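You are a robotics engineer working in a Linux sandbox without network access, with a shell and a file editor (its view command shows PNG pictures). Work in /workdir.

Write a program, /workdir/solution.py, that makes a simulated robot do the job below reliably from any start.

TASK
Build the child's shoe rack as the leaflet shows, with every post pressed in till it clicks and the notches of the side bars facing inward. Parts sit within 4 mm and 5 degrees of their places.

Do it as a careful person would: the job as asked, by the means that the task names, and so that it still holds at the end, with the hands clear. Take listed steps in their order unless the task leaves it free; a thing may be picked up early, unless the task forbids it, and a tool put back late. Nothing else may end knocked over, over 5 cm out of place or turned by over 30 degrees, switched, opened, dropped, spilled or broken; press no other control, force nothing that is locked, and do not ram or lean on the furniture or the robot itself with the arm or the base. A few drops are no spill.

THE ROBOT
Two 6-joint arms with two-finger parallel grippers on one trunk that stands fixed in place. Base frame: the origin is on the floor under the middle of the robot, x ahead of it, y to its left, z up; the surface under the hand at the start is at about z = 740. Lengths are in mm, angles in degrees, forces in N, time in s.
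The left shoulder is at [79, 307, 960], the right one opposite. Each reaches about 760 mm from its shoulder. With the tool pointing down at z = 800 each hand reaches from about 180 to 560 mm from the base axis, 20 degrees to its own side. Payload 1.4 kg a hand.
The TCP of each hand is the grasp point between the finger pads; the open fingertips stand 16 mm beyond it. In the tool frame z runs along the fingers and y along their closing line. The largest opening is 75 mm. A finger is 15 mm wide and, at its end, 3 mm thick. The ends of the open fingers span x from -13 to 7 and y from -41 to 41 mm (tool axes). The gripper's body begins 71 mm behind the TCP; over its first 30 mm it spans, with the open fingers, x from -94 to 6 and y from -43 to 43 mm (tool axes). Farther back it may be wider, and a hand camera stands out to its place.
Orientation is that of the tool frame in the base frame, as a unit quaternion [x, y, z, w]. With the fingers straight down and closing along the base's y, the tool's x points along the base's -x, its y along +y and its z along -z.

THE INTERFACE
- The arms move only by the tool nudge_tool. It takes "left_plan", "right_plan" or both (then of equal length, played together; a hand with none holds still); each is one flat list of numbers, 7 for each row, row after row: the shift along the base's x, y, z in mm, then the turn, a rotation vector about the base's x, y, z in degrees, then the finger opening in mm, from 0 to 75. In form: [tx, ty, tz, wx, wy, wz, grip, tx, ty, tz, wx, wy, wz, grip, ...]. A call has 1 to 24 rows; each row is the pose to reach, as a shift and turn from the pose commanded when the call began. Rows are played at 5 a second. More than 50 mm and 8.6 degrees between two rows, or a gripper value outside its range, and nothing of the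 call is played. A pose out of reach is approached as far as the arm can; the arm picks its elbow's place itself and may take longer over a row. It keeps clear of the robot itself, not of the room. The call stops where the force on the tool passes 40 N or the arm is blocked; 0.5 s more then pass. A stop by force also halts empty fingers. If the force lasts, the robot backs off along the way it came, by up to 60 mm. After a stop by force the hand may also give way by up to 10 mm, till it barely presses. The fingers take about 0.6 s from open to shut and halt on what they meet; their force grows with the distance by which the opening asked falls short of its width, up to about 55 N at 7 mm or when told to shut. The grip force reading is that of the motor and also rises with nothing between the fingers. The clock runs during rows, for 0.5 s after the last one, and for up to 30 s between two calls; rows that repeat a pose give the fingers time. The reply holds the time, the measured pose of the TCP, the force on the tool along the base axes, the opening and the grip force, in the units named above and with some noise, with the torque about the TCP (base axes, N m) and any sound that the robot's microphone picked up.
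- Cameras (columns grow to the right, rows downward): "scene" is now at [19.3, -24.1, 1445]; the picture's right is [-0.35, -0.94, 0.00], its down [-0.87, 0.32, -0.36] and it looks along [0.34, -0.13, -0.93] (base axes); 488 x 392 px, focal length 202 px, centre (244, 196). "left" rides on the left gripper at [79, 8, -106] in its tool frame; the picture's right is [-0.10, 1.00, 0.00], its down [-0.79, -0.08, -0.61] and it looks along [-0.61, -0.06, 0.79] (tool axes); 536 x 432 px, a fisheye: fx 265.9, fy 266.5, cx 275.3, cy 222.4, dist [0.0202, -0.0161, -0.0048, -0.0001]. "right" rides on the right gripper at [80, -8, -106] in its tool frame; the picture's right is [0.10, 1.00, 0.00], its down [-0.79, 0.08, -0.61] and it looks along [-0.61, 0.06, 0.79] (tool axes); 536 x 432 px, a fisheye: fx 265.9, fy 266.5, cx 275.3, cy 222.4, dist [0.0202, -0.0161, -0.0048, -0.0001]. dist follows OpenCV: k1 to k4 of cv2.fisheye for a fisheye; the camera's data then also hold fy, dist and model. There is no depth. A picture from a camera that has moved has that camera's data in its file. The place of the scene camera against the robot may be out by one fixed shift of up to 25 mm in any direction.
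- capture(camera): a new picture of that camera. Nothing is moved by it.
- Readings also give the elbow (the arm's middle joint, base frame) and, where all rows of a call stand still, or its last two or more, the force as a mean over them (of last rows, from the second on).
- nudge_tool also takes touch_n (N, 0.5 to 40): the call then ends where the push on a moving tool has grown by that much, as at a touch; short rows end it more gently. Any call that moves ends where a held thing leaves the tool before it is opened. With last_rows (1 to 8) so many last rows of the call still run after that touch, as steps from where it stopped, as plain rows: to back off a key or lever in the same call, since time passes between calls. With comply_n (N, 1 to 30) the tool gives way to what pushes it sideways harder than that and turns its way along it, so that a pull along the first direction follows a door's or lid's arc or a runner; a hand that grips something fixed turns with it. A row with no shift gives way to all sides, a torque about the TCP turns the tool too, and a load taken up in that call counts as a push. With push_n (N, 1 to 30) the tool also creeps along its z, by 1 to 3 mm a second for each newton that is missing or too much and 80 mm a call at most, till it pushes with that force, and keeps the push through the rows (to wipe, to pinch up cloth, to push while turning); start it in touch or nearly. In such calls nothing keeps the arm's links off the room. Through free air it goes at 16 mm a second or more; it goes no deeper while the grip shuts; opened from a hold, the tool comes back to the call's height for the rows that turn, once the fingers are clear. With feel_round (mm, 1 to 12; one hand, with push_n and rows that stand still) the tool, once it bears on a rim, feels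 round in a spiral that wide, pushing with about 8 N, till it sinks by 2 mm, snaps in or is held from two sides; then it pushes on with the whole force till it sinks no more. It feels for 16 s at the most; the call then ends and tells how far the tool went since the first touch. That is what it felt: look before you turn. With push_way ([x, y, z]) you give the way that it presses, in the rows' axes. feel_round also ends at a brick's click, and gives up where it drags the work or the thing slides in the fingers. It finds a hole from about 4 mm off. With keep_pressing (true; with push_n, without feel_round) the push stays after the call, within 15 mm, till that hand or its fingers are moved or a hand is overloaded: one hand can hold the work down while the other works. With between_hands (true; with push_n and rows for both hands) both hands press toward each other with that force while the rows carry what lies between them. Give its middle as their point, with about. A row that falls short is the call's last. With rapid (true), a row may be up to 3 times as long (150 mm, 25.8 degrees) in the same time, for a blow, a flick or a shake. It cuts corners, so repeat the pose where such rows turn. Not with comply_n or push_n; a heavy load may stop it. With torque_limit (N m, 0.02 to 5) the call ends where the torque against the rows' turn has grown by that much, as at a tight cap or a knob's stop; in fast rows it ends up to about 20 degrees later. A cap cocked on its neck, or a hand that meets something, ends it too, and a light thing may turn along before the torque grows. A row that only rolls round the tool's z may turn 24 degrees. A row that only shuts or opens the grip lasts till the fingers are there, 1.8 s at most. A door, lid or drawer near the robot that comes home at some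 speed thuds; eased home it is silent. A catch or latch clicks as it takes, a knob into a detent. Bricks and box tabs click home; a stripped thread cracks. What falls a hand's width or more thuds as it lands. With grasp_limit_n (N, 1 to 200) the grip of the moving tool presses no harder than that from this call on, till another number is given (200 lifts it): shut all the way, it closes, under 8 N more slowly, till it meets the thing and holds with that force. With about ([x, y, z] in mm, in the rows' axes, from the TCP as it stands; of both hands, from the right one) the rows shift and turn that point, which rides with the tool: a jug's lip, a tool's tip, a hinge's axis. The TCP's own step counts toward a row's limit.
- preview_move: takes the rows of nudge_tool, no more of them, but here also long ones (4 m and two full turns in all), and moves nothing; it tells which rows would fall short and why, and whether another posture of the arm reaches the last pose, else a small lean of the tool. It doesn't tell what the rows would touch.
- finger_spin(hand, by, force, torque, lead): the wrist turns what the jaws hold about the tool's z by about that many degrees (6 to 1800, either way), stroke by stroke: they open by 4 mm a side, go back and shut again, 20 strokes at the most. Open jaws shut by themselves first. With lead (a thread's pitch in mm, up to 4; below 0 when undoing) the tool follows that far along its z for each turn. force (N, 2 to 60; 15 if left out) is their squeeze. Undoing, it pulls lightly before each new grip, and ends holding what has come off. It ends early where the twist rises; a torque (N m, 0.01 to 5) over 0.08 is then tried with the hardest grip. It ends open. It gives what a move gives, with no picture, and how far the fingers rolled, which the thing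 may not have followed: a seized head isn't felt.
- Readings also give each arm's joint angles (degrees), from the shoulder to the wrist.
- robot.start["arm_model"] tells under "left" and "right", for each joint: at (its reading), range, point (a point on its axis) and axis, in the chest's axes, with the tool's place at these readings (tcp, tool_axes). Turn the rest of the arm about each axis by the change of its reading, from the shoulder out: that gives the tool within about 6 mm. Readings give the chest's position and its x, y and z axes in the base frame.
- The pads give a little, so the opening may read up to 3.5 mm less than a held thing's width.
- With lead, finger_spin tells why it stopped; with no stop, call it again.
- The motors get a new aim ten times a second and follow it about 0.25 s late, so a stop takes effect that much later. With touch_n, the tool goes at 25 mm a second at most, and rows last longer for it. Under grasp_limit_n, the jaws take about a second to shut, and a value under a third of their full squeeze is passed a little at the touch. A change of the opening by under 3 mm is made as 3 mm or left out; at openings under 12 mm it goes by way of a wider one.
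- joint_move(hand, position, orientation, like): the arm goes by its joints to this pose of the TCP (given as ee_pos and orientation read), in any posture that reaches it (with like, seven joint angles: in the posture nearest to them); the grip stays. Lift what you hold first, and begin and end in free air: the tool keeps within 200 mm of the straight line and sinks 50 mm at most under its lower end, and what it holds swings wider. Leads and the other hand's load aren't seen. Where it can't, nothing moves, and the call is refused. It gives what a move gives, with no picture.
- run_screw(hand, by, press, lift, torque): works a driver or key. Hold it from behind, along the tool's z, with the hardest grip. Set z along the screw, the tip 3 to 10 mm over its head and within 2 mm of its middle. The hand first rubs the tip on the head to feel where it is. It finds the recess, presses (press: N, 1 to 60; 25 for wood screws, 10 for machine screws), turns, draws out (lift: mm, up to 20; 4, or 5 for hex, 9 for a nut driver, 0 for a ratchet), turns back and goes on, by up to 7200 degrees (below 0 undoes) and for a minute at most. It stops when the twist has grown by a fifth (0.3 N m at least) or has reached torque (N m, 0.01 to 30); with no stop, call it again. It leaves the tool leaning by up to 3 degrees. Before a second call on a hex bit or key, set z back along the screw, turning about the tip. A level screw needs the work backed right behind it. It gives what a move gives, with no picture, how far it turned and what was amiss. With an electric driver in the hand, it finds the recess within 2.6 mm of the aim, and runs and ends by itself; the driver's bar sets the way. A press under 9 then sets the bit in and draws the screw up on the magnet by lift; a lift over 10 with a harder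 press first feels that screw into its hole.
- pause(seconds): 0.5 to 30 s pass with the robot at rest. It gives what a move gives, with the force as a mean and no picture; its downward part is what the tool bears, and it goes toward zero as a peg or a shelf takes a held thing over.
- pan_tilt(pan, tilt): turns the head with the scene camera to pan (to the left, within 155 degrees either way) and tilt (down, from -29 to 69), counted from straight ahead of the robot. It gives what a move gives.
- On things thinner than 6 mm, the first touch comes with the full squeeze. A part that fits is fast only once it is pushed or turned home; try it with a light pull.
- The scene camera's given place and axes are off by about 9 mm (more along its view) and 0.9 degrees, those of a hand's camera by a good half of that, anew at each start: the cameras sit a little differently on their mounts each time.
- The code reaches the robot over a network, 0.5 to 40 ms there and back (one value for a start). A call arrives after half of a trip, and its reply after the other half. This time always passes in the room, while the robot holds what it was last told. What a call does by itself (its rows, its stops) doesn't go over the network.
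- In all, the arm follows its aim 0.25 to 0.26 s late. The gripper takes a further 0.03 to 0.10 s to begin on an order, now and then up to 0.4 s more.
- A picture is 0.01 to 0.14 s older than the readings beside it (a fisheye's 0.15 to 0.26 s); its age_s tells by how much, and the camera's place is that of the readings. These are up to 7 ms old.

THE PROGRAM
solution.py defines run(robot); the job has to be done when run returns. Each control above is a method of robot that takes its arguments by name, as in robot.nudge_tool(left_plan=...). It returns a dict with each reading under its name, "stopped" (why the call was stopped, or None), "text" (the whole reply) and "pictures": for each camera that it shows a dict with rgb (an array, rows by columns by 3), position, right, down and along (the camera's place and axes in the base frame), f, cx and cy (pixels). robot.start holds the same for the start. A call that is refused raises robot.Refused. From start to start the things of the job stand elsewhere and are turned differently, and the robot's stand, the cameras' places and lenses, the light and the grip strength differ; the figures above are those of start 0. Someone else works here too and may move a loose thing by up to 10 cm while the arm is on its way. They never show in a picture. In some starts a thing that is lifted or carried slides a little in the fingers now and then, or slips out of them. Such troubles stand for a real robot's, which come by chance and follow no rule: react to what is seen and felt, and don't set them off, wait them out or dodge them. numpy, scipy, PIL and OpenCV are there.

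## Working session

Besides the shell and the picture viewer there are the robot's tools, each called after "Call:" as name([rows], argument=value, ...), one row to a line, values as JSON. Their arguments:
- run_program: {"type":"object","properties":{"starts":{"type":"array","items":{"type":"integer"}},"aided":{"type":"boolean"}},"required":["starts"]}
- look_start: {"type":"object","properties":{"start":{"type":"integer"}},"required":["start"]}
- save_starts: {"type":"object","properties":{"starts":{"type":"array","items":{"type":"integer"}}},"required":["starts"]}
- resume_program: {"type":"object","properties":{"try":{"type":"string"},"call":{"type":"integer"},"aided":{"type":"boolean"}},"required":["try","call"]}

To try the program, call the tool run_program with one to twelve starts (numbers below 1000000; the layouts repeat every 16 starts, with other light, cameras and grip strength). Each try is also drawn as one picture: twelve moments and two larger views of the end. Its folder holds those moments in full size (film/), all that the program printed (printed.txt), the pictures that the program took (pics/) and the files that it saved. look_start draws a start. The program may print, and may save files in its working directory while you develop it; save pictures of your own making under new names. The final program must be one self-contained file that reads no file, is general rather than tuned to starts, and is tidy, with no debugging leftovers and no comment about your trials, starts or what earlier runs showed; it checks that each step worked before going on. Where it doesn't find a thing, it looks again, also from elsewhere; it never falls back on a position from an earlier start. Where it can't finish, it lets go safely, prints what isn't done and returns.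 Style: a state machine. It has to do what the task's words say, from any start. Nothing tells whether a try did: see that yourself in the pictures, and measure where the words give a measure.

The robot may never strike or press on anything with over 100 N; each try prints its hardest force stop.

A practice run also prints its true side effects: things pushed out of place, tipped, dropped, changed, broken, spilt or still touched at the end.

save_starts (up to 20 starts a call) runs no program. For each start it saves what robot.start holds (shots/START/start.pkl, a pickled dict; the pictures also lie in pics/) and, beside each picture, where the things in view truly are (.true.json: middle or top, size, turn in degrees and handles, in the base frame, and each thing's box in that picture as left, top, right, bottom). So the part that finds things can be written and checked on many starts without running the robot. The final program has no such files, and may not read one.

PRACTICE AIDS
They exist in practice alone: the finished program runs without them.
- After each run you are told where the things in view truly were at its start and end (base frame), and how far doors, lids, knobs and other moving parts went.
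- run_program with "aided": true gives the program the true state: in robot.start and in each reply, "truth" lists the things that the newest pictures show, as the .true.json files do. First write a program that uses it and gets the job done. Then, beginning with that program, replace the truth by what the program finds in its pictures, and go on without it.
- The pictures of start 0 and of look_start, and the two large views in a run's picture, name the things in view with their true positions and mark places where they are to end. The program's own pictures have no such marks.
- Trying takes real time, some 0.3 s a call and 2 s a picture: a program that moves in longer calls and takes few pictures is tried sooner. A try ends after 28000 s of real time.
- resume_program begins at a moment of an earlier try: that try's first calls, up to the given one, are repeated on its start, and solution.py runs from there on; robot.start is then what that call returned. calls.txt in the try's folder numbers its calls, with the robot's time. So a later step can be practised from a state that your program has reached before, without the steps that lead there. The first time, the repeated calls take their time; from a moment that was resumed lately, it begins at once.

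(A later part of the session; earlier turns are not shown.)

```bash
cd /workdir && sed -n 360,700p src/h_job.py
```

```text
        for kind in BARS:
            bars, (seats, future) = self.loose(kind), self.future_of(kind)
            due = future[0] == self.steps[self.steps.index(seats) - 1]
            with self.room.foreseen(*future):
                later = [self.planner.easiest(bar, "pick").cost for bar in bars if future[0]]
            urgent = [bar for bar, cost in zip(bars, later) if self.stowed.count(bar) < 3
                      and (due or cost > self.planner.easiest(bar, "pick").cost + 5)]
            with self.room.foreseen(*future):
                plans = self.planner.pick(bars, seats) if urgent else ()
            for seat, plan in plans:
                if plan.part in urgent and plan.cost > self.planner.CHEAP:
                    move = self.planner.stow(plan.part, seat, future)
                    if move.cost < plan.cost + (1.5 if due else -3):
                        self.stowed.append(plan.part)
                        return seat, move
        return None

    # The states.

    def survey(self):
        """Finds the shelf from the head, then the other things and the arms' errors from the hands."""
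        belief, room = self.belief, self.room
        for hand in HANDS:
            self.reach(hand, self.PARKS[hand], WIDE)
        for head in (None, (0, 58), (-15, 66), (15, 50)):
            if head:
                self.robot.pan_tilt(pan=head[0], tilt=head[1])
            overview = self.sight.view("scene", self.robot.capture(camera="scene")["pictures"]["scene"])
            self.sight.discover(overview, (150, 700))
            if belief.shelf.pose is not None:
                break
        else:
            raise Trouble("the shelf is not to be seen")
        room.window, room.leaflet_end = self.sight.back_of_table(overview) + [-15, 15]
        x, y = belief.shelf.pose[:2, 3]
        zones = [(x, y + 130), (x - 90, y + 330), (x + 100, y + 330), (x, y - 130), (x - 60, y - 330), (x + 60, y - 330),
                 (x, y + 500), (x - 130, y), (x + 130, y)]
        self.zones = {zone: [] for zone in zones}
        for hand, tour in (("left", zones[:3]), ("right", zones[3:6])):
            views = [view for view in (self.look_over(hand, zone) for zone in tour) if view]
            if not views or not self.sight.find_fingers(hand, views):
                raise Trouble(f"the {hand} camera doesn't make out its fingers")
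        for zone in zones[6:] + zones[:3]:
            if len(belief.known()) < len(KIT):
                self.look_over("left" if zone[1] >= y else "right", zone)
        if any(store.pose is None for store in belief.of(*STORES)):
            raise Trouble("the post block or the rail holder is not to be seen")
        room.window, room.leaflet_end = self.sight.back_of_table(overview) + [-8, 8]
        room.take_stock()
        return "choose"

    def choose(self):
        """Picks the next seat in the leaflet's order, and the part and hand for it."""
        if self.room.low is None:
            return "survey"
        if self.belief.shelf.misses:
            return "review"
        if any(self.belief.held(hand) for hand in HANDS):
            return "carry"
        seats = next((left for left in ([s for s in step if not s.done] for step in self.steps) if left), None)
        if not seats:
            return "finish"
        self.seat = min(seats, key=lambda seat: (seat.part is None) != (seat.kind is RAIL))
        self.planner.whim = 0.7 * min(self.seat.troubles, 3) + 0.1 * self.seat.troubles
        if any(t.pose is None and t.searches < 2 for t in self.belief.things):
            return "search"
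        if self.seat.part:
            return {POST: "press", RAIL: "check_rails"}.get(self.seat.kind, "check_bar")
        self.later_seat, self.move = self.rescue() or (None, None)
        if self.move:
            return "pick"
        parts = self.loose(self.seat.kind)
        parts = [part for part in parts if part.base is self.belief.shelf] or parts
        if not parts:
            return "search"
        surcharges = self.planner.standing_aside(parts, self.loose(MIDDLE_BAR)) if self.seat.kind is POST else None
        self.seat, self.move = self.planner.pick(parts, seats if self.seat.kind in BARS else [self.seat], surcharges)[0]
        if np.isinf(self.move.cost):
            if any(t.pose is None for t in self.belief.of(self.seat.kind)):
                return "search"
            raise Trouble(f"no hand can bring a {self.seat.kind.name} there")
        return "pick"

    def review(self):
        """Looks at the shelf from above, where it may have been pushed."""
        shelf = self.belief.shelf
        free = [hand for hand in HANDS if not self.belief.held(hand)]
        hand = free[len(self.reviews) % len(free)]
        self.belief.unsettle(shelf, 2)
        points = apply(shelf.pose, [(1.2 * x, 1.5 * y, 20) for x, y in SOCKETS + [(0, 0)]])
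        self.look_at(hand, points, 350, unlike=self.reviews[-4:])
        self.reviews.append(self.belief.camera(hand)[:3, 3])
        if shelf.misses:
            raise Trouble("the shelf is not where it was")
        return "choose"

    def search(self):
        """Looks over the table for a missing part, first where it was last seen."""
        part = min((t for t in self.belief.things if t.pose is None), key=lambda t: t.searches)
        part.searches += 1
        self.seat.troubles += part.searches % 4 == 0
        if self.seat.troubles > self.PATIENCE:
            raise Trouble(f"no {self.seat.kind.name} is to be found")
        self.zones.setdefault(tuple(part.last_seen), [])
        zone = min(self.zones, key=lambda z: norm(z - part.last_seen) + 130 * len(self.zones[z]))
        self.look_over("left" if zone[1] + 30 * (-1) ** part.searches > 0 else "right", zone)
        return "choose"

    def pick(self):
        move = self.move
        self.take_hold(move)
        store = move.part.base
        self.belief.hand_to(move.part, move.hand)
        if store:
            self.belief.unsettle(store, 0.6)
        self.arms[move.hand].withdraw(UP, HOVER)
        self.check_load(move.hand)
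        self.lay_in_jaws(move.part)
        return "carry"

    def carry(self):
        part = next(self.belief.held(hand) for hand in HANDS if self.belief.held(hand))
        if part.kind is self.seat.kind:
            self.move = self.planner.carry(part, self.seat)
        else:
            self.move = self.planner.stow(part, self.later_seat, self.future_of(part.kind)[1])
        if np.isinf(self.move.cost):
            self.lay_aside(part)
            raise Trouble(f"the {part.kind.name} is held so that it can't be fitted")
        self.seat.relays += self.move.action != "fit"
        if self.seat.relays > 6:
            self.seat.relays -= 3
            raise Trouble(f"the {part.kind.name} is passed on again and again")
        return "lay" if self.move.action == "fit" and part.kind is RAIL else self.move.action

    def hand_over(self):
        move, part = self.move, self.move.part
        self.reach(move.hand, move.tool)
        self.belief.unsettle(part)
        self.look(move.hand)
        self.take_hold(move.partner)
        self.belief.hand_to(part, move.partner.hand)
        self.let_go(move, way_in("meet", move.tool))
        self.check_load(move.partner.hand)
        self.lay_in_jaws(part)
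        return "carry"

    def set_down(self):
        """Stands a bar on the table, to take it anew with another grasp or hand."""
        belief, move, part = self.belief, self.move, self.move.part
        self.reach(move.hand, shifted(move.tool, HOVER * UP), way=-UP, claim=self.claim(move.hand, move.tool))
        self.belief.unsettle(part)
        self.look(move.hand)
        T = shifted(move.place @ inv(part.pose), -UP)
        if self.room.clearance(move.hand, belief.kin[move.hand].inverse(T), move.opening) < -4:
            raise Trouble("the bar has slid in the fingers")
        self.arms[move.hand].settle(T, -UP)
        belief.put(part, move.place, spread([2, 2, 0.2], [0.2, 0.2, 2]), belief.shelf)
        part.base = None
        self.let_go(move, way_in("pick", move.tool))
        return "choose"

    def fit(self):
        """Lines the held post or bar up over its seat by both cameras, and lowers it in; if need be, a little aside."""
        move, seat, part = self.move, self.seat, self.move.part
        claim, watcher, eyes = self.come_over(seat.pose), OTHER[move.hand], []
        for _ in range(3):
            seen = part.seen
            self.watch(watcher, part, unlike=eyes, avoid=claim)
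            eyes.append(self.belief.camera(watcher)[:3, 3])
            if part.seen > seen and self.unsure(part) < 1.6 and self.unsure(part, [2]) < 3:
                break
        if self.unsure(part) > 2.8 + 0.5 * seat.troubles:
            raise Trouble(f"the {part.kind.name} and its seat are not seen well enough")
        self.check_goal()
        height = seat.depth + np.clip(4 + 2 * self.unsure(part, [2]), 7, 15)
        self.hover(seat.pose, height, 1.0)
        self.belief.unsettle(part, 0.3)
        self.look(move.hand)
        self.look(watcher)
        self.arms[move.hand].take_clicks()
        seat.tries += 1
        for peck in PECKS if part.kind is POST else [0.6 * PECKS[max(seat.tries - 2, 0) % len(PECKS)]]:
            self.hover(shifted(seat.pose, peck), height, 1.0, not peck.any())
            if self.lower(shifted(seat.pose, peck), height):
                return "secure"
            if part.kind in BARS:
                self.level_out()
            self.arms[move.hand].withdraw(UP, height - self.height() + 8)
            self.belief.unsettle(part, 0.5)
            self.look(watcher)
        raise Trouble(f"the {part.kind.name} doesn't go in")

    def lay(self):
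        """A rail goes in with one end first, slides on till that end touches the back of its notch, and is then levelled."""
        seat, arm = self.seat, self.arms[self.move.hand]
        place = shifted(seat.pose, 1.3 * PECKS[max(seat.tries - 1, 0) % len(PECKS)])
        entry, height = place @ RAIL_ENTRY, seat.depth + 11
        self.come_over(entry)
        self.check_goal()
        self.hover(entry, height, 2.0)
        seat.tries += 1
        arm.glide(self.goal(entry, -0.5 * UP), -UP, height, 4.5)
        arm.shove(self.goal(entry, [-12, 0, 0]))
        arm.shove(self.goal(place, [-4, 0, -2]))
        if self.height() > 11:
            raise Trouble("the rail doesn't go in")
        arm.shove(self.goal(place, [-1, 0, 2]))
        return "secure"

    def secure(self):
        """The part is in its seat: it is pressed home, and the hand lets go."""
        belief, move, seat, part = self.belief, self.move, self.seat, self.move.part
        if part.kind is not RAIL:
            self.push_home(move.hand)
        if part.kind is POST and not seat.done and (seat.tries < 3 or not self.is_seen_in()):
            seat.empty()
            belief.unsettle(part, 2)
            raise Trouble("the post hasn't clicked")
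        belief.put(part, belief.shelf.pose @ seat.pose, SEATED, belief.shelf)
        seat.part, part.built, part.side = part, True, 9
        self.planner.shunned.clear()
        self.let_go(move, way_in("pick", move.tool))
        belief.unsettle(belief.shelf, 1 if part.kind is RAIL else 0.5)
        return "choose"

    def press(self):
        """Takes hold of a post that has not clicked, or of a bar that stands too high, and presses it again."""
        seat = self.seat
        if seat.presses >= 3:
            print(f"{seat.name}: pressed three times, but it is not sure that it is home")
            seat.done = True
            return "choose"
        move = self.move = self.planner.easiest(seat.part, "press")
        if np.isinf(move.cost):
            raise Trouble("no hand can press it")
        self.take_hold(move)
        self.push_home(move.hand)
        self.let_go(move, -UP)
        return "choose"

    def check_bar(self):
        """Measures whether a bar has sunk all the way onto both its posts."""
        belief, seat, bar = self.belief, self.seat, self.seat.part
        belief.put(bar, belief.shelf.pose @ seat.pose, spread([1, 1, 4], [2, 1, 0.5]), belief.shelf)
        watcher, eyes = OTHER[self.move.hand], []
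        self.look(watcher)
        for hand in (watcher, OTHER[watcher], watcher):
            heights = -self.misfit(bar, belief.shelf.pose @ seat.pose)[:, 2]
            if bar.misses or self.unsure(bar, [2]) > 1.5 or heights.max() > 3 or heights.min() < -6:
                self.watch(hand, bar, unlike=eyes)
                eyes.append(belief.camera(hand)[:3, 3])
        if bar.misses > 2 and not belief.shelf.misses:
            self.write_off(bar)
            raise Trouble(f"the {bar.kind.name} is not on its posts")
        if heights.min() < -6:
            belief.loosen(bar, bar.pose @ at(*bar.kind.ends[heights.argmax()]), spread(1, [2, 3, 7]))
            bar.built = False
            seat.empty()
            for hand in HANDS:
                self.watch(hand, bar)
            raise Trouble(f"the {bar.kind.name} hangs on one post")
        if heights.max() > 3:
            return "press"
        belief.put(bar, belief.shelf.pose @ seat.pose, SEATED, belief.shelf)
        seat.done = True
        return "choose"

    def check_rails(self):
        """Looks whether the rails lie in their notches. One that rides on a bar, or is gone, is to be laid anew."""
        belief = self.belief
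        seats = [seat for step in self.steps if self.seat in step for seat in step if not seat.done]
        astray = []
        for seat, (left, right) in zip(seats, self.poll_rails(seats) < -0.35):
            seat.done = not (left or right) or seat.tries > 3
            if not seat.done:
                lean, rail = int(left) - int(right), seat.part
                place = shifted(seat.pose, [4 * lean, 0, 12 - 5 * abs(lean)]) @ turn("y", -2.5 * lean)
                belief.put(rail, belief.shelf.pose @ place, spread([2.5, 5, 2], [1.8, 1, 0.1]), belief.shelf)
                rail.built = False
                seat.empty()
                astray.append(seat)
            elif left or right:
                print(f"{seat.name}: laid several times, but it is not sure that it lies in its notches")
        if astray:
            self.seat = astray[0]
            for hand in HANDS:
                self.look(hand)
            raise Trouble("the rail doesn't lie in its notches")
        return "choose"

    def recover(self):
        """Frees the hands from wherever they are, so that the job can be planned anew."""
        for hand, arm in self.arms.items():
            self.check_load(hand)
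            part = self.belief.held(hand)
            if not part and not 0 < arm.opening < arm.width + 6:
                arm.grip(arm.opening or max(36, arm.width + 20))
            gap = self.room.clearance(hand, self.belief.angles(hand), arm.width, part)
            if gap < 10:
                near_other = gap < self.room.clearance(hand, self.belief.angles(hand), arm.width, part, alone=True)
                with contextlib.suppress(Trouble):
                    arm.withdraw(-self.belief.tool(hand)[:3, 2] if near_other else UP, 45)
        return "choose"

    def lay_aside(self, part):
        """Lowers a held part onto a free place on the table, and lets go."""
        hand, room = part.hand, self.room
        kin = self.belief.kin[hand]
        for x, y, azimuth, tilt in self.planner.random.uniform([*room.low, -90, 0], [*room.high, 90, 45], (400, 4)):
            T = tool([x, y, TABLE], azimuth, tilt)
            balls = np.vstack([moved_balls(T @ part.pose, part.kind.balls), moved_balls(T, hand_balls(40)[0])])
            T = shifted(T, (TABLE + 2 - np.min(balls[:, 2] - balls[:, 3])) * UP)
            q = kin.inverse(np.array([shifted(T, rise * UP) for rise in (0, 15, HOVER)]))
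            if kin.margin(q).min() > 8 and room.clearance(hand, q[1:], 40, part, alone=True).min() > 14:
                self.reach(hand, shifted(T, HOVER * UP), way=-UP, claim=self.claim(hand, T))
                self.arms[hand].settle(T, -UP)
                self.write_off(part)
                self.let_go(Move(0, "set_down", hand, part, None, T, 40), -UP)
                return

    def finish(self):
        """Puts down what is still held, takes the hands away and says what is not done."""
        for hand in HANDS:
            try:
                self.recover()
                if self.belief.held(hand):
                    self.lay_aside(self.belief.held(hand))
                self.reach(hand, self.PARKS[hand])
            except Trouble as trouble:
                print(f"the {hand} hand is not parked: {trouble}")
        missing = [seat.name for step in self.steps for seat in step if not seat.done]
        print("Not done: " + ", ".join(missing) if missing else "The rack is built.")


def run(robot):
    Job(robot).run()
```

```bash
cd /workdir && cat dev/common.py dev/t62.py dev/t75.py dev/trace.py dev/snap.py | head -260
```

```text
import sys,pickle,subprocess,importlib,time,json,os
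sys.path[:0]=['/workdir','/workdir/dev']
subprocess.run([sys.executable,'/workdir/build.py','/workdir/dev/lib.py','/workdir/dev/snap.py'],check=True)
from lib import *
import lib
from mont import mont
np.set_printoptions(precision=2,suppress=True,linewidth=200)
def overlay(sight,view,things=None,s=2,fits=None):
    b=sight.belief; img=cv2.resize((255*(view.rgb/255)**.8)[:,:,::-1].astype(np.uint8),None,fx=s,fy=s,interpolation=cv2.INTER_CUBIC)
    for t in things or b.known():
        X=inv(b.camera(view.name))@b.where(t); P,o=sight.outline(view,t.kind,X,sight.surroundings(view.name,[t]))
        for u in (view.pixels(apply(X,P))+.5)*s-.5: cv2.circle(img,tuple(np.round(u*16).astype(int)),14,(255,0,255),-1,cv2.LINE_AA,4)
        if t.kind in BARS:
            u=(view.pixels(apply(X,[[0,0,34],[22,0,34]]))*s).astype(int); cv2.line(img,tuple(u[0]),tuple(u[1]),(0,255,255),2)
        if fits and fits.get(t):
            u=(view.pixels(apply(X,P.mean(0) if len(P) else np.zeros(3)))*s).astype(int); cv2.putText(img,'%d'%(100*fits[t].share),tuple(u),0,.5,(0,255,0),1)
    return img
NAMES={'bottom shelf':SHELF,'rack post':POST,'rack rail':RAIL,'middle side bar':MIDDLE_BAR,'top side bar':TOP_BAR}
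def errors(b,truth):
    out=[]
    for tr in truth:
        k=NAMES.get(tr['name']); c=[t for t in b.known() if t.kind is k]
        if k is None: continue
        if not c: out.append((tr['name'],None,None)); continue
        d=[apply(b.where(t),k.shape.ball[:3]*(k is not SHELF)+[0,0,13*(k is SHELF)])-tr['centre'] for t in c]; i=np.argmin(norm(np.array(d)))
        out.append((tr['name'],d[i],c[i]))
    return out
import glob
def folder(run):
    r,_,s=str(run).partition('.'); return glob.glob(f'/workdir/runs/{int(r):03d}_start{s or "*"}')[0]
ST=pickle.load(open('/workdir/shots/0/start.pkl','rb')); FIELDS={}
def snap(run,n,kind='look'):
    f=glob.glob(f'{folder(run)}/snaps/{kind}{n:03d}*.pkl') if kind=='look' else glob.glob(f'{folder(run)}/snaps/state{n:03d}_{kind}.pkl')
    job=load_obj(f[0])
    if not FIELDS: FIELDS.update(Planner(job.belief,job.room,job.sight,ST).fields)
    job.planner.fields=FIELDS
    job.folder=os.path.dirname(os.path.dirname(f[0])); return job
def picture(folder,n):
    looks=sorted(glob.glob(f'{folder}/snaps/look*.pkl')); pics=sorted((f for f in glob.glob(f'{folder}/pics/*.png') if 'scene' not in f and '/000_' not in f),key=lambda f:int(os.path.basename(f).split('_')[0]))
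    f=pics[len(pics)-len(looks)+looks.index(f'{folder}/snaps/look{n:03d}.pkl')]; p=json.load(open(f[:-4]+'.json')); p['rgb']=cv2.imread(f)[:,:,::-1]; return f[:-4].split('_')[-1],p
import re
def events(f):
    return sorted(glob.glob(f+'/snaps/look*.pkl')+glob.glob(f+'/snaps/state*.pkl'),key=lambda x:(int(re.findall(r'\d{3,}',os.path.basename(x))[0]),os.path.getmtime(x)))
def number(a): return int(re.findall(r'\d{3,}',os.path.basename(a))[0])
def truth_of(f,n): return pickle.load(open(f'{f}/snaps/truth{n:03d}.pkl','rb'))
def true_shelves(f):
    """look number -> true shelf pose, refined by the built parts"""
    seats=[s for st in leaflet() for s in st if s.kind is not RAIL and s.pose[2,3]<120]; groups={}; key=None; keys={}
    for a in sorted(glob.glob(f+'/snaps/truth*.pkl'),key=number):
        t=pickle.load(open(a,'rb')); s=next((x for x in t if x['name']=='bottom shelf'),None)
        if s: key=(s['centre'][0],s['centre'][1],s['yaw'])
        keys[number(a)]=key
        if key: groups.setdefault(key,set()).update((x['name'],*x['centre']) for x in t if x['tilt'] in(0,180) and x['name'] in('rack post','middle side bar'))
    out={}
    for key,items in groups.items():
        S=at(key[0],key[1],740)@turn('z',key[2]+(180 if np.sin(key[2]*DEG)<0 else 0)); A=[np.zeros(2)]; B=[np.zeros(2)]
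        for name,*c in items:
            p=apply(inv(S),c)
            for s in seats:
                if NAMES[name] is s.kind and norm(p[:2]-s.pose[:2,3])<3 and abs(p[2]-(67 if s.kind is POST else 128))<1: A.append(s.pose[:2,3]); B.append(p[:2])
        A,B=np.array(A),np.array(B); J=np.zeros((len(A),2,3)); J[:,0,0]=J[:,1,1]=1; J[:,0,2]=-A[:,1]; J[:,1,2]=A[:,0]
        J=np.vstack([J.reshape(-1,3),[0,0,1/DEG]]); x=np.linalg.lstsq(J,np.r_[(B-A).ravel(),0],rcond=None)[0]; out[key]=S@at(x[0],x[1])@turn('z',x[2]/DEG)
    return {n:out.get(k) for n,k in keys.items()}
def middle(kind,T): return apply(T,kind.shape.ball[:3])
from common import *
# t62 run:n ... zoomed replay round the seat
def replay(run,n):
    job=snap(run,n); b=job.belief; h,p=picture(job.folder,n); F={}
    f0=job.sight.follow
    def follow(v,t): F[t]=f=f0(v,t); return f
    job.sight.follow=follow
    class R:
        def capture(s,camera): return {'pictures':{h:p}}
    job.robot=R(); job.arms[h].wait=lambda:None
    v=job.look(h); return job,v,F
def zoom(job,v,F,point,half=50,s=5):
    b=job.belief; u=v.pixels(apply(inv(b.camera(v.name)),point)); img=cv2.resize((255*(v.rgb/255)**.7)[:,:,::-1].astype(np.uint8),None,fx=s,fy=s,interpolation=cv2.INTER_CUBIC)
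    for t in b.known():
        X=inv(b.camera(v.name))@b.where(t); P,o=job.sight.outline(v,t.kind,X,job.sight.surroundings(v.name,[t]))
        for w in (v.pixels(apply(X,P))+.5)*s-.5: cv2.circle(img,tuple(np.round(w*16).astype(int)),20,(255,0,255),-1,cv2.LINE_AA,4)
    img=cv2.copyMakeBorder(img,*[2*half*s]*4,0); x,y=(np.clip(u,-half,[536+half,432+half])*s).astype(int)+2*half*s
    return img[y-half*s:y+half*s,x-half*s:x+half*s].copy()
if __name__=='__main__':
    ims=[]
    for a in sys.argv[1:]:
        run,ns=a.split(':')
        for n in map(int,ns.split(',')):
            job,v,F=replay(run,n); b=job.belief; p=job.move.part
            print(run,n,' '.join(f'{t.kind.name[:2]}{b.things.index(t)}:{f.share*100:.0f}/{f.count}' for t,f in F.items() if f))
            im=zoom(job,v,F,apply(b.shelf.pose@job.seat.pose,[0,0,-25 if p.kind is POST else 10]),50 if p.kind is POST else 83,5 if p.kind is POST else 3); cv2.putText(im,f'{run}:{n}{v.name[0]}',(5,15),0,.5,(0,255,255),1); ims.append(im)
    mont(ims,'/workdir/v/a.png',3,1)
from common import *
# re-filters the survey with the present code
np.set_printoptions(precision=1)
IM={}
def survey(run):
    f=folder(run); ev=events(f); first=next(i for i,a in enumerate(ev) if 'look' in os.path.basename(a))
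    looks=list(itertools.takewhile(lambda x:'look' in os.path.basename(x),ev[first:])); job=load_obj(looks[0]); b=job.belief; views={h:[] for h in HANDS}
    for a in job.arms.values(): a.wait=lambda:None
    for h in HANDS:
        g=f'{f}/pics/000_{h}'; p=json.load(open(g+'.json')); p['rgb']=cv2.imread(g+'.png')[:,:,::-1]
        if not os.environ.get('NF'): job.sight.find_fingers(h,[View(h,p)])
    f0=job.sight.follow; F={}
    def follow(v,t): F[t]=r=f0(v,t); return r
    job.sight.follow=follow; truth={}
    for l in looks:
        n=number(l); j=load_obj(l); h,pic=picture(f,n); F.clear()
        for hand in HANDS:
            if norm(j.belief.q[hand]-b.q[hand])>1e-6: b.moved(hand,j.belief.q[hand],j.belief.lean[hand],j.belief.opening[hand])
        class R:
            def capture(s,camera): return {'pictures':{h:pic}}
        job.robot=R(); views[h].append(job.look(h))
        IM[n]=overlay(job.sight,views[h][-1],fits=F,s=1.5)
        if len(views[h])==3: job.sight.find_fingers(h,views[h])
        print(run,n,h[0],len(b.known()),' '.join(f'{t.kind.name[:2]}{b.things.index(t)}:{r.share*100:.0f}' for t,r in F.items() if r and (t.kind.round or os.environ.get("ALL"))))
        if os.path.exists(f'{f}/snaps/truth{n:03d}.pkl'):
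            for x in truth_of(f,n): truth[x['name'],tuple(x['centre'])]=x
    E=errors(b,truth.values())
    print('   ',' '.join(f'{n[5:7]}{d}' if d is not None else n+' none' for n,d,_ in E), 'misses',[t.misses for t in b.things])
for r in sys.argv[1:]:
    try: survey(r)
    except Exception as e: print(r,repr(e))

if os.environ.get('IM'): mont([IM[int(n)] for n in os.environ['IM'].split(',')],'/workdir/v/a.png',2,1)
np.set_printoptions(precision=1, suppress=True, linewidth=200)
NAMES = {'rail holder': HOLDER, 'bottom shelf': SHELF, 'rack post': POST, 'rack rail': RAIL, 'middle side bar': MIDDLE_BAR, 'top side bar': TOP_BAR}
LOG = open('trace.txt', 'w', buffering=1)
def log(*a): print(*a, file=LOG)
TIMES = collections.Counter()
class Proxy:
    def __init__(s, robot): s.robot, s.start, s.Refused, s.n, s.last, s.truth = robot, robot.start, robot.Refused, 0, None, None
    def __getattr__(s, name):
        def call(**kw):
            s.n += 1; t0 = time.time()
            r = getattr(s.robot, name)(**kw); TIMES[name] += time.time() - t0; TIMES[name + ' n'] += 1
            if r.get('truth'): s.truth = r['truth']
            if name == 'capture': s.last = r
            elif name == 'preview_move':
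                if 'every row' not in r['text']: log('      PREVIEW', r['text'])
            else:
                ex = [l for l in r['text'].split('\n') if not l.startswith(('left_', 'right_', 'chest', 'head', 't:', 'truth')) and 'joints allow' not in l]
                h = next((h for h in HANDS if h + '_plan' in kw), None)
                if h: log('      #%d t=%.0f' % (s.n, r['t']), h, len(kw[h + '_plan']) // 7, 'rows', np.array(r[h + '_ee_pos']), 'F', np.array(r[h + '_contact_force']), 'w', r[h + '_grip_width'], ' | '.join(ex)[:400])
            return r
        return call
def overlay(sight, view, fits, s=1.5):
    b = sight.belief; img = cv2.resize((255 * (view.rgb / 255) ** .8)[:, :, ::-1].astype(np.uint8), None, fx=s, fy=s, interpolation=cv2.INTER_CUBIC)
    for t in b.known():
        X = inv(b.camera(view.name)) @ b.where(t); P, o = sight.outline(view, t.kind, X, sight.surroundings(view.name, [t]))
        for u in (view.pixels(apply(X, P)) + .5) * s - .5: cv2.circle(img, tuple(np.round(u * 16).astype(int)), 10, (255, 0, 255), -1, cv2.LINE_AA, 4)
        if t.kind in BARS:
            u = (view.pixels(apply(X, [[0, 0, 34], [22, 0, 34]])) * s).astype(int); cv2.line(img, tuple(u[0]), tuple(u[1]), (0, 255, 255), 1)
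        if fits.get(t) and len(P):
            u = (view.pixels(apply(X, P.mean(0))) * s).astype(int); cv2.putText(img, '%d' % (100 * fits[t].share), tuple(u), 0, .45, (0, 255, 0), 1)
    return img
def truth_errors(job):
    b, out = job.belief, []
    def mid(t): return apply(b.where(t), t.kind.shape.ball[:3] * (t.kind is not SHELF) + [0, 0, 13 * (t.kind is SHELF)])
    for t in [b.shelf] + ([job.move.part] if job.move else []) + ([b.things[2]] if job.seat.kind is RAIL else []):
        c = [np.array(x['centre']) for x in job.robot.truth or [] if NAMES.get(x['name']) is t.kind]
        if t.pose is not None and c: d = min((mid(t) - x for x in c), key=norm); out.append(f'{t.kind.name} {d}')
    return '; '.join(out)
FITS = {}
_follow, _look, _press, _hover = Sight.follow, Job.look, Arm.press, Job.hover
def follow(s, view, t):
    FITS[t] = f = _follow(s, view, t); return f
def look(s, hand):
    n = s.robot.n + 1; FITS.clear(); dump_obj(s, f'snaps/look{n:03d}.pkl'); t0 = time.process_time()
    v = _look(s, hand); b = s.belief
    log(f'    look #{n} {hand} {time.process_time() - t0:.1f}s known {len(b.known())}', ' '.join(f'{t.kind.name[:2]}{b.things.index(t)}:{f.share * 100:.0f}/{f.count}' for t, f in FITS.items() if f), '|', truth_errors(s))
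    p = s.move and s.move.part
    if p and p.hand and s.move.action == 'fit': log('       misfit', s.misfit(p, b.shelf.pose @ s.seat.pose).ravel(), 'unsure %.2f' % s.unsure(p))
    if s.robot.truth: pickle.dump(s.robot.truth, open(f'snaps/truth{n:03d}.pkl', 'wb'))
    if p and p.built and p is s.seat.part and p.kind in BARS: log('       seat misfit', s.misfit(p, b.shelf.pose @ s.seat.pose).ravel(), 'unsure z %.2f' % s.unsure(p, [2]))
    cv2.imwrite(f'over/{n:03d}.jpg', overlay(s.sight, v, FITS)); return v
def press(s, q, point, force): log('     press', force); _press(s, q, point, force)
def hover(s, place, *a):
    _hover(s, place, *a); log('       hovered', s.misfit(s.move.part, s.belief.shelf.pose @ place).ravel())
_vote, _height = Sight.vote_on_rail, Job.height
def vote(s, view, rail, place):
    r = _vote(s, view, rail, place); log('       vote', apply(inv(s.belief.shelf.pose), place[:3, 3]), '%.2f %.2f' % tuple(r)); return r
def height(s):
    r = _height(s); log('       height %.1f' % r); return r
Sight.vote_on_rail, Job.height = vote, height
Sight.follow, Job.look, Arm.press, Job.hover = follow, look, press, hover
def wrap(name, f):
    def state(s):
        m = s.move
        if name not in ('recover',) or True: dump_obj(s, f'snaps/state{s.robot.n:03d}_{name}.pkl')
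        log(f'#{s.robot.n} {name}: {s.seat.name}', (m.hand, round(float(m.cost), 1), m.tool[:3, 3], m.tool[:3, 2]) if m and name in ('pick', 'fit', 'lay', 'hand_over', 'set_down') else '')
        try: return f(s)
        except Trouble as t: log('  TROUBLE', t); raise
    setattr(Job, name, state)
for _n in STATES: wrap(_n, getattr(Job, _n))
def run(robot):
    os.makedirs('snaps', exist_ok=True); os.makedirs('over', exist_ok=True); robot = Proxy(robot); t0 = time.time()
    if RESUME:
        job = load_obj(RESUME, robot); name = os.path.basename(RESUME); robot.n = int(name[5:8])
        st = pickle.load(open('/workdir/shots/0/start.pkl', 'rb')); job.planner.fields = Planner(job.belief, job.room, job.sight, st).fields
        job.run(name[9:-4])
    else: Job(robot).run()
    print('calls', robot.n, 'real', round(time.time() - t0), {k: round(v) for k, v in TIMES.items()})
import pickle, os, time, io, traceback
def dump_obj(obj, path):
    names = {id(v): k for k, v in globals().items() if isinstance(v, Kind) or (isinstance(v, type) and v.__module__ == Kind.__module__)}
    class P(pickle.Pickler):
        def persistent_id(s, o):
            if id(o) in names: return names[id(o)]
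            if isinstance(o, View): return '<view>'
            if type(o).__name__ in ('Proxy', 'Fake'): return '<robot>'
    with open(path, 'wb') as f: P(f).dump(obj)
def load_obj(path, robot=None):
    class U(pickle.Unpickler):
        def persistent_load(s, k): return None if k == '<view>' else robot if k == '<robot>' else globals()[k]
    return U(open(path, 'rb')).load()
```

```bash
cd /workdir && cat runs/026_start14/printed.txt | tail -20; sed -n 1,70p runs/026_start14/trace.txt | cut -c1-220
```

```text
lower far right post: stopped in row 7 (left hand): the arm was blocked; the commanded pose is now the measured one
lower near right post, fit: the post and its seat are not seen well enough
left middle bar, choose: no hand can bring a middle bar there
left middle bar, choose: no hand can bring a middle bar there
left middle bar, choose: no hand can bring a middle bar there
left middle bar, choose: no hand can bring a middle bar there
left middle bar, choose: no hand can bring a middle bar there
left middle bar, choose: no hand can bring a middle bar there
left middle bar, choose: no hand can bring a middle bar there
left middle bar, choose: no hand can bring a middle bar there
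left middle bar, choose: no hand can bring a middle bar there
left middle bar, choose: no hand can bring a middle bar there
Not done: left middle bar, lower far rail, lower middle rail, lower near rail, upper far left post, upper far right post, upper near left post, upper near right post, left top bar, right top bar, upper far rail, upper middle rail, upper near rail
calls 236 real 804 {'preview_move': 80, 'preview_move n': 45, 'nudge_tool': 358, 'nudge_tool n': 103, 'capture': 95, 'capture n': 47, 'pause': 52, 'pause n': 41}
#0 survey: lower far left post 
      #2 t=3 left 8 rows [ 300.4  467.9 1018.7] F [-2.7 -1.6 -2.2] w 75.0 
      #4 t=6 right 13 rows [ 296.2 -469.4 1014.1] F [ 2.5 -2.1  0.8] w 75.0 
      #7 t=9 left 12 rows [403.4 168.2 963.9] F [-5.2  2.3 -2.5] w 75.0 
    look #8 left 3.1s known 13 sh0:95/419 mi11:99/169 to13:85/116 to14:79/158 po1:97/74 po7:87/56 po5:79/78 po6:94/82 po3:112/40 po10:91/59 po4:113/29 po9:70/27 | shelf [-0.1  4.2  0. ]
      #11 t=17 left 12 rows [269.8 286.8 960.3] F [ 2.9 -1.   1.4] w 75.0 
    look #12 left 1.9s known 13 sh0:94/126 mi11:98/125 to14:99/140 to13:96/137 po1:100/51 po5:97/70 po6:83/69 po9:103/30 po10:82/55 | shelf [-0.7  1.7  0. ]
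      #15 t=22 left 7 rows [ 385.1  227.7 1008.7] F [-3.4  0.3 -2.1] w 75.0 
    look #16 left 1.6s known 13 sh0:98/439 to13:98/110 mi11:98/92 to14:99/81 po1:99/82 po4:97/76 po3:107/56 po5:109/56 po6:101/82 po8:79/59 po9:76/58 po10:79/82 po7:69/54 | shelf [-0.   2.9  0. ]
      #19 t=29 right 17 rows [ 451.3 -233.5  987.8] F [-6.1 -1.5 -3. ] w 75.0 
    look #20 right 1.2s known 13 sh0:95/418 to13:94/78 mi11:97/71 po1:100/34 po7:63/43 | shelf [2.5 3.9 0. ]
      #23 t=33 right 7 rows [ 425.1 -370.9  939.2] F [0.  0.5 0.8] w 75.0 
    look #24 right 2.0s known 20 sh0:99/312 ra2:95/132 ra15:103/99 ra16:103/98 ra17:87/98 ra18:99/98 ra19:102/98 ra20:97/82 | shelf [ 3.7  5.4 -0.1]
      #27 t=39 right 8 rows [ 408.1 -423.2  947.6] F [ 5.7 -2.8  1.7] w 75.0 
    look #28 right 1.4s known 20 sh0:96/327 ra2:99/107 to13:99/119 mi11:81/113 to14:100/65 po1:97/33 ra17:86/99 ra18:92/99 ra19:95/99 ra20:87/99 ra16:94/92 ra15:95/77 | shelf [ 4.  6. -0.]
      #31 t=45 left 13 rows [313.8 523.9 922.2] F [1.8 3.2 0.7] w 75.0 
    look #32 left 1.2s known 20 sh0:91/119 to14:92/142 mi11:96/149 to13:98/118 po1:91/66 po10:89/80 po4:113/74 po3:105/80 po6:99/44 po5:84/26 po9:65/13 po8:120/31 ra20:77/22 | shelf [ 5.4  3.9 -0. ]
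      #35 t=52 left 17 rows [388.1  73.6 989.1] F [-5.1  3.3 -3.1] w 75.0 
    look #36 left 0.9s known 20 sh0:100/442 ra2:54/79 ra20:93/77 ra19:94/70 ra18:75/70 ra17:88/70 ra16:81/69 ra15:81/67 | shelf [ 4.5  4.5 -0.1]
      #39 t=58 left 14 rows [455.4  38.  965.7] F [-5.1  4.3 -1.4] w 75.0 
    look #40 left 1.6s known 20 sh0:97/352 to13:97/65 ra2:81/36 po1:96/67 mi11:100/25 po3:96/76 po7:80/80 po4:118/34 po8:103/35 po5:102/51 po9:69/55 po10:96/37 po6:98/58 ra20:109/44 ra19:104/38 ra18:90/30 ra17:91/22 | sh
      #43 t=65 left 19 rows [424.3 226.6 981.6] F [5.6 0.2 1.1] w 75.0 
    look #44 left 1.2s known 20 sh0:97/453 to13:99/136 ra2:68/28 po1:86/28 po3:105/82 po7:97/82 po4:112/24 po8:84/35 ra20:103/41 ra15:75/48 | shelf [ 4.4  5.1 -0.1]
      #47 t=70 left 8 rows [317.1 369.4 979. ] F [3.6 0.5 1.5] w 75.0 
    look #48 left 1.9s known 20 to14:98/139 mi11:100/150 to13:98/111 sh0:99/73 po1:95/82 po6:108/65 po5:114/71 po4:112/76 po9:72/82 po8:83/74 po3:109/82 po7:89/59 po10:66/56 | shelf [ 4.2  5.3 -0.1]
      #51 t=76 left 9 rows [468.8 381.2 934.8] F [-5.5  0.7 -1.6] w 75.0 
    look #52 left 1.7s known 21 to14:98/143 mi11:98/150 sh0:99/80 to13:98/92 po1:87/39 po6:99/82 po10:94/82 po5:92/67 po4:85/47 po3:76/55 po9:100/70 po7:114/38 mi12:67/70 | shelf [ 4.1  5.6 -0.1]
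#53 choose: lower far left post 
#53 pick: lower far left post ('left', 0.6, array([501.4, 306.7, 845.6]), array([ 0.5,  0.1, -0.9]))
      #55 t=84 left 20 rows [499.6 300.2 899.3] F [ 0.1 -0.2  1.8] w 36.0 
    look #56 left 0.4s known 21 sh0:93/61 po1:85/71 to13:100/25 to14:85/13 po4:83/77 po5:92/54 po3:103/55 po6:100/82 po8:92/54 po9:86/53 po10:92/81 po7:90/49 | shelf [ 4.   5.7 -0.1]; post [ 0.7  6.4 -0.4]
      #58 t=88 left 9 rows [501.8 299.4 845.5] F [0.9 1.1 1.5] w 36.0 
      #59 t=89 left 2 rows [501.2 299.3 844. ] F [-1.1  0.2  3. ] w 14.6 
      #60 t=91 left 7 rows [503.4 299.6 899.9] F [ 0.7  0.1 -2.4] w 14.6 
#60 carry: lower far left post 
#60 fit: lower far left post ('left', 0.5, array([512.9, 175.4, 843.9]), array([ 0.2, -0.4, -0.9]))
      #62 t=96 left 22 rows [512.4 169.9 891.6] F [0.1 0.7 1.8] w 14.6 
    look #63 left 0.5s known 21 sh0:99/427 ra2:84/31 to13:100/24 po1:100/14 po3:106/53 po7:84/82 po4:91/62 ra20:98/45 ra15:60/48 | shelf [ 3.7  5.4 -0.1]; post [ 2.1  5.6 -0.7]
       misfit [ -3.   -2.9 -46.7] unsure 5.30
      #66 t=103 right 18 rows [400.6  67.5 934.5] F [ 0.8 -0.1  2.1] w 75.0 
    look #67 right 0.3s known 21 sh0:100/59 to13:78/68 mi11:95/75 to14:82/34 mi12:2/56 po1:94/66 po4:105/66 po3:95/75 po7:94/80 po8:94/45 po5:113/41 po9:104/80 po6:105/80 po10:102/45 | shelf [ 2.9  4.1 -0.1]; post [ 1.8 
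       misfit [ -1.5  -3.4 -44.7] unsure 0.97
      #69 t=107 left 8 rows [510.1 167.2 871. ] F [-0.6  1.2  1.3] w 14.6 
       hovered [ -0.2   0.6 -25.4]
    look #70 left 0.6s known 21 sh0:99/422 ra2:78/27 to13:100/29 po1:100/16 po7:91/82 po3:104/67 po4:89/60 ra20:97/44 ra15:64/47 | shelf [ 2.9  4.2 -0.1]; post [ 2.6  4.  -1.1]
       misfit [ -0.3   0.1 -25.3] unsure 1.86
    look #72 right 1.4s known 21 sh0:100/55 to13:82/71 mi11:96/75 to14:82/34 mi12:2/58 po1:93/69 po4:104/61 po3:95/75 po7:94/80 po8:96/45 po5:113/40 po9:102/80 po6:103/80 po10:104/45 | shelf [ 2.8  4.1 -0.1]; post [ 2.4 
       misfit [ -0.   -0.3 -25.3] unsure 0.80
       hovered [ -0.   -0.3 -25.3]
      #73 t=112 left 5 rows [510.1 166.7 854.7] F [-0.3  0.5  1.9] w 14.6 
       height 8.9
      #74 t=113 left 3 rows [509.8 167.1 847. ] F [ 0.3 -0.7  1.9] w 14.6 
       height 1.2
#74 secure: lower far left post 
     press 16
      #75 t=115 left 6 rows [507.1 170.4 841.3] F [-0.1  0.7 15.3] w 14.6 heard: snap
      #76 t=116 left 4 rows [509.9 167.2 845.6] F [0.1 0.2 1.1] w 14.6 
      #77 t=117 left 2 rows [510.  167.7 845.6] F [-1.   0.9 -0.5] w 35.7 
      #78 t=119 left 6 rows [510.4 167.4 898.8] F [-0.5  0.1 -2.1] w 35.7 
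#78 choose: lower far left post 
#78 pick: lower far right post ('left', 4.0, array([499. , 352.1, 844.4]), array([ 0.4,  0.5, -0.7]))
      #80 t=125 left 24 rows [498.9 345.7 899.9] F [0.  0.  1.6] w 35.7 
      #81 t=126 left 2 rows [499.8 345.8 900.2] F [-0.7  0.6  1.8] w 35.7 
    look #82 left 1.4s known 20 mi12:26/86 to14:91/35 po1:82/45 po5:103/78 po7:109/23 po8:94/82 po6:93/81 po9:91/81 po10:103/52 po3:93/56 | shelf [ 2.7  4.1 -0.1]; post [ 0.7  4.6 -0.5]
      #84 t=130 left 9 rows [499.5 347.2 844.3] F [0.  0.5 1.6] w 35.7 
      #85 t=132 left 2 rows [499.5 347.3 843.8] F [ 0.1 -0.3  3.7] w 14.6 
      #86 t=134 left 7 rows [501.2 348.  902.2] F [ 0.7  0.8 -2.9] w 14.6 
#86 carry: lower far right post 
#86 fit: lower far right post ('left', 3.2, array([ 506.9, -138.1,  843.9]), array([ 0.5, -0.5, -0.7]))
      #88 t=138 right 21 rows [ 293.8 -470.  1022.1] F [-0.6  0.6 -2.5] w 75.0 
```

```bash
cd /workdir && cat > dev/t110.py <<'E'
from common import *
# candidates for a missing bar in a look
run=sys.argv[1]; ims=[]
for n in map(int,sys.argv[2].split(',')):
    job=snap(run,n); b=job.belief; h,p=picture(job.folder,n); s=job.sight
    v=s.view(h,p); s.follow_known(v)
    t=b.things[int(sys.argv[3])]
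    if t.pose is not None: b.lose(t)
    depths=(job.room.window-480,job.room.window+10)
    print(n,h,'window',job.room.window,job.room.leaflet_end)
    for c in s.candidates(v,t,depths):
        f=s.locate(v,t,*c)
        print('  ',np.array(c), 'score %.2f'%f[0], (f[1].count,(b.camera(h)@f[1].pose)[:3,3]) if f[0] else '')
    ims.append(overlay(s,v,s=1.5))
    print([ (x['name'],x['centre'],x['yaw']) for x in truth_of(job.folder,n) if 'side bar' in x['name']])
mont(ims,'/workdir/v/a.png',2,1)
E
python dev/t110.py 26.14 16,48,52,32 12
```

```text
16 left window 651.9374241863181 -7.851786771042725
   [615.94 368.    85.  ] score 0.82 (77, array([611.87, 368.92, 740.07]))
   [459.94 544.    45.  ] score 0.06 (79, array([458.28, 565.01, 740.1 ]))
   [575.94 396.    25.  ] score 0.03 (60, array([540.32, 391.37, 762.13]))
   [583.94 340.    15.  ] score 0.01 (105, array([567.12, 334.21, 769.07]))
   [647.94 144.    95.  ] score 0.21 (171, array([673.94, 143.19, 740.16]))
   [603.94 288.    80.  ] score 0.15 (102, array([594.22, 277.49, 739.89]))
   [631.94 228.   105.  ] score 0.21 (113, array([643.58, 231.76, 740.  ]))
[('middle side bar', [616.0, 365.0, 760.0], -178.0), ('middle side bar', [353.0, 330.0, 760.0], 83.0), ('top side bar', [363.0, 391.0, 759.0], -96.0), ('top side bar', [370.0, 215.0, 759.0], 86.0)]
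48 left window 651.9374241863181 -7.851786771042725
   [619.94 360.    95.  ] score 0.00 
   [583.94 376.   160.  ] score -0.04 (55, array([566.87, 381.74, 766.9 ]))
   [255.94 520.     0.  ] score 0.09 (144, array([239.17, 536.57, 752.5 ]))
   [627.94 308.   100.  ] score 0.30 (73, array([646.49, 323.43, 752.5 ]))
   [575.94 304.     0.  ] score 0.10 (94, array([571.4 , 308.78, 777.55]))
   [199.94 236.    65.  ] score 0.33 (152, array([199.62, 206.67, 740.13]))
   [635.94 240.   105.  ] score 0.21 (91, array([648.3 , 239.42, 740.02]))
[('middle side bar', [616.0, 365.0, 760.0], -178.0), ('middle side bar', [353.0, 330.0, 760.0], 83.0), ('top side bar', [363.0, 391.0, 759.0], -96.0), ('top side bar', [370.0, 215.0, 759.0], 86.0)]
52 left window 651.9374241863181 -7.851786771042725
   [615.94 368.    90.  ] score 0.80 (136, array([616.32, 372.23, 739.31]))
   [479.94 520.     0.  ] score 0.50 (107, array([465.39, 514.28, 739.9 ]))
   [627.94 464.    75.  ] score 0.13 (149, array([623.72, 465.11, 739.94]))
   [367.94 520.     0.  ] score 0.64 (73, array([372.06, 513.7 , 739.95]))
   [191.94 168.    90.  ] score 0.13 (148, array([165.66, 160.32, 740.15]))
   [215.94 200.    65.  ] score 0.15 (148, array([220.1 , 199.01, 739.99]))
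   [575.94 520.     0.  ] score 0.23 (126, array([557.18, 513.25, 740.  ]))
[('middle side bar', [616.0, 365.0, 760.0], -178.0), ('middle side bar', [353.0, 330.0, 760.0], 83.0), ('top side bar', [363.0, 391.0, 759.0], -96.0), ('top side bar', [370.0, 215.0, 759.0], 86.0)]
32 left window 651.9374241863181 -7.851786771042725
   [567.94 436.     0.  ] score 0.31 (86, array([533.3 , 441.07, 801.05]))
   [627.94 412.   140.  ] score 0.35 (92, array([661.13, 395.12, 740.47]))
   [635.94 476.    80.  ] score 0.14 (112, array([631.09, 460.83, 752.81]))
[('middle side bar', [616.0, 365.0, 760.0], -178.0), ('middle side bar', [353.0, 330.0, 760.0], 83.0), ('top side bar', [363.0, 391.0, 759.0], -96.0), ('top side bar', [370.0, 215.0, 759.0], 86.0)]
```

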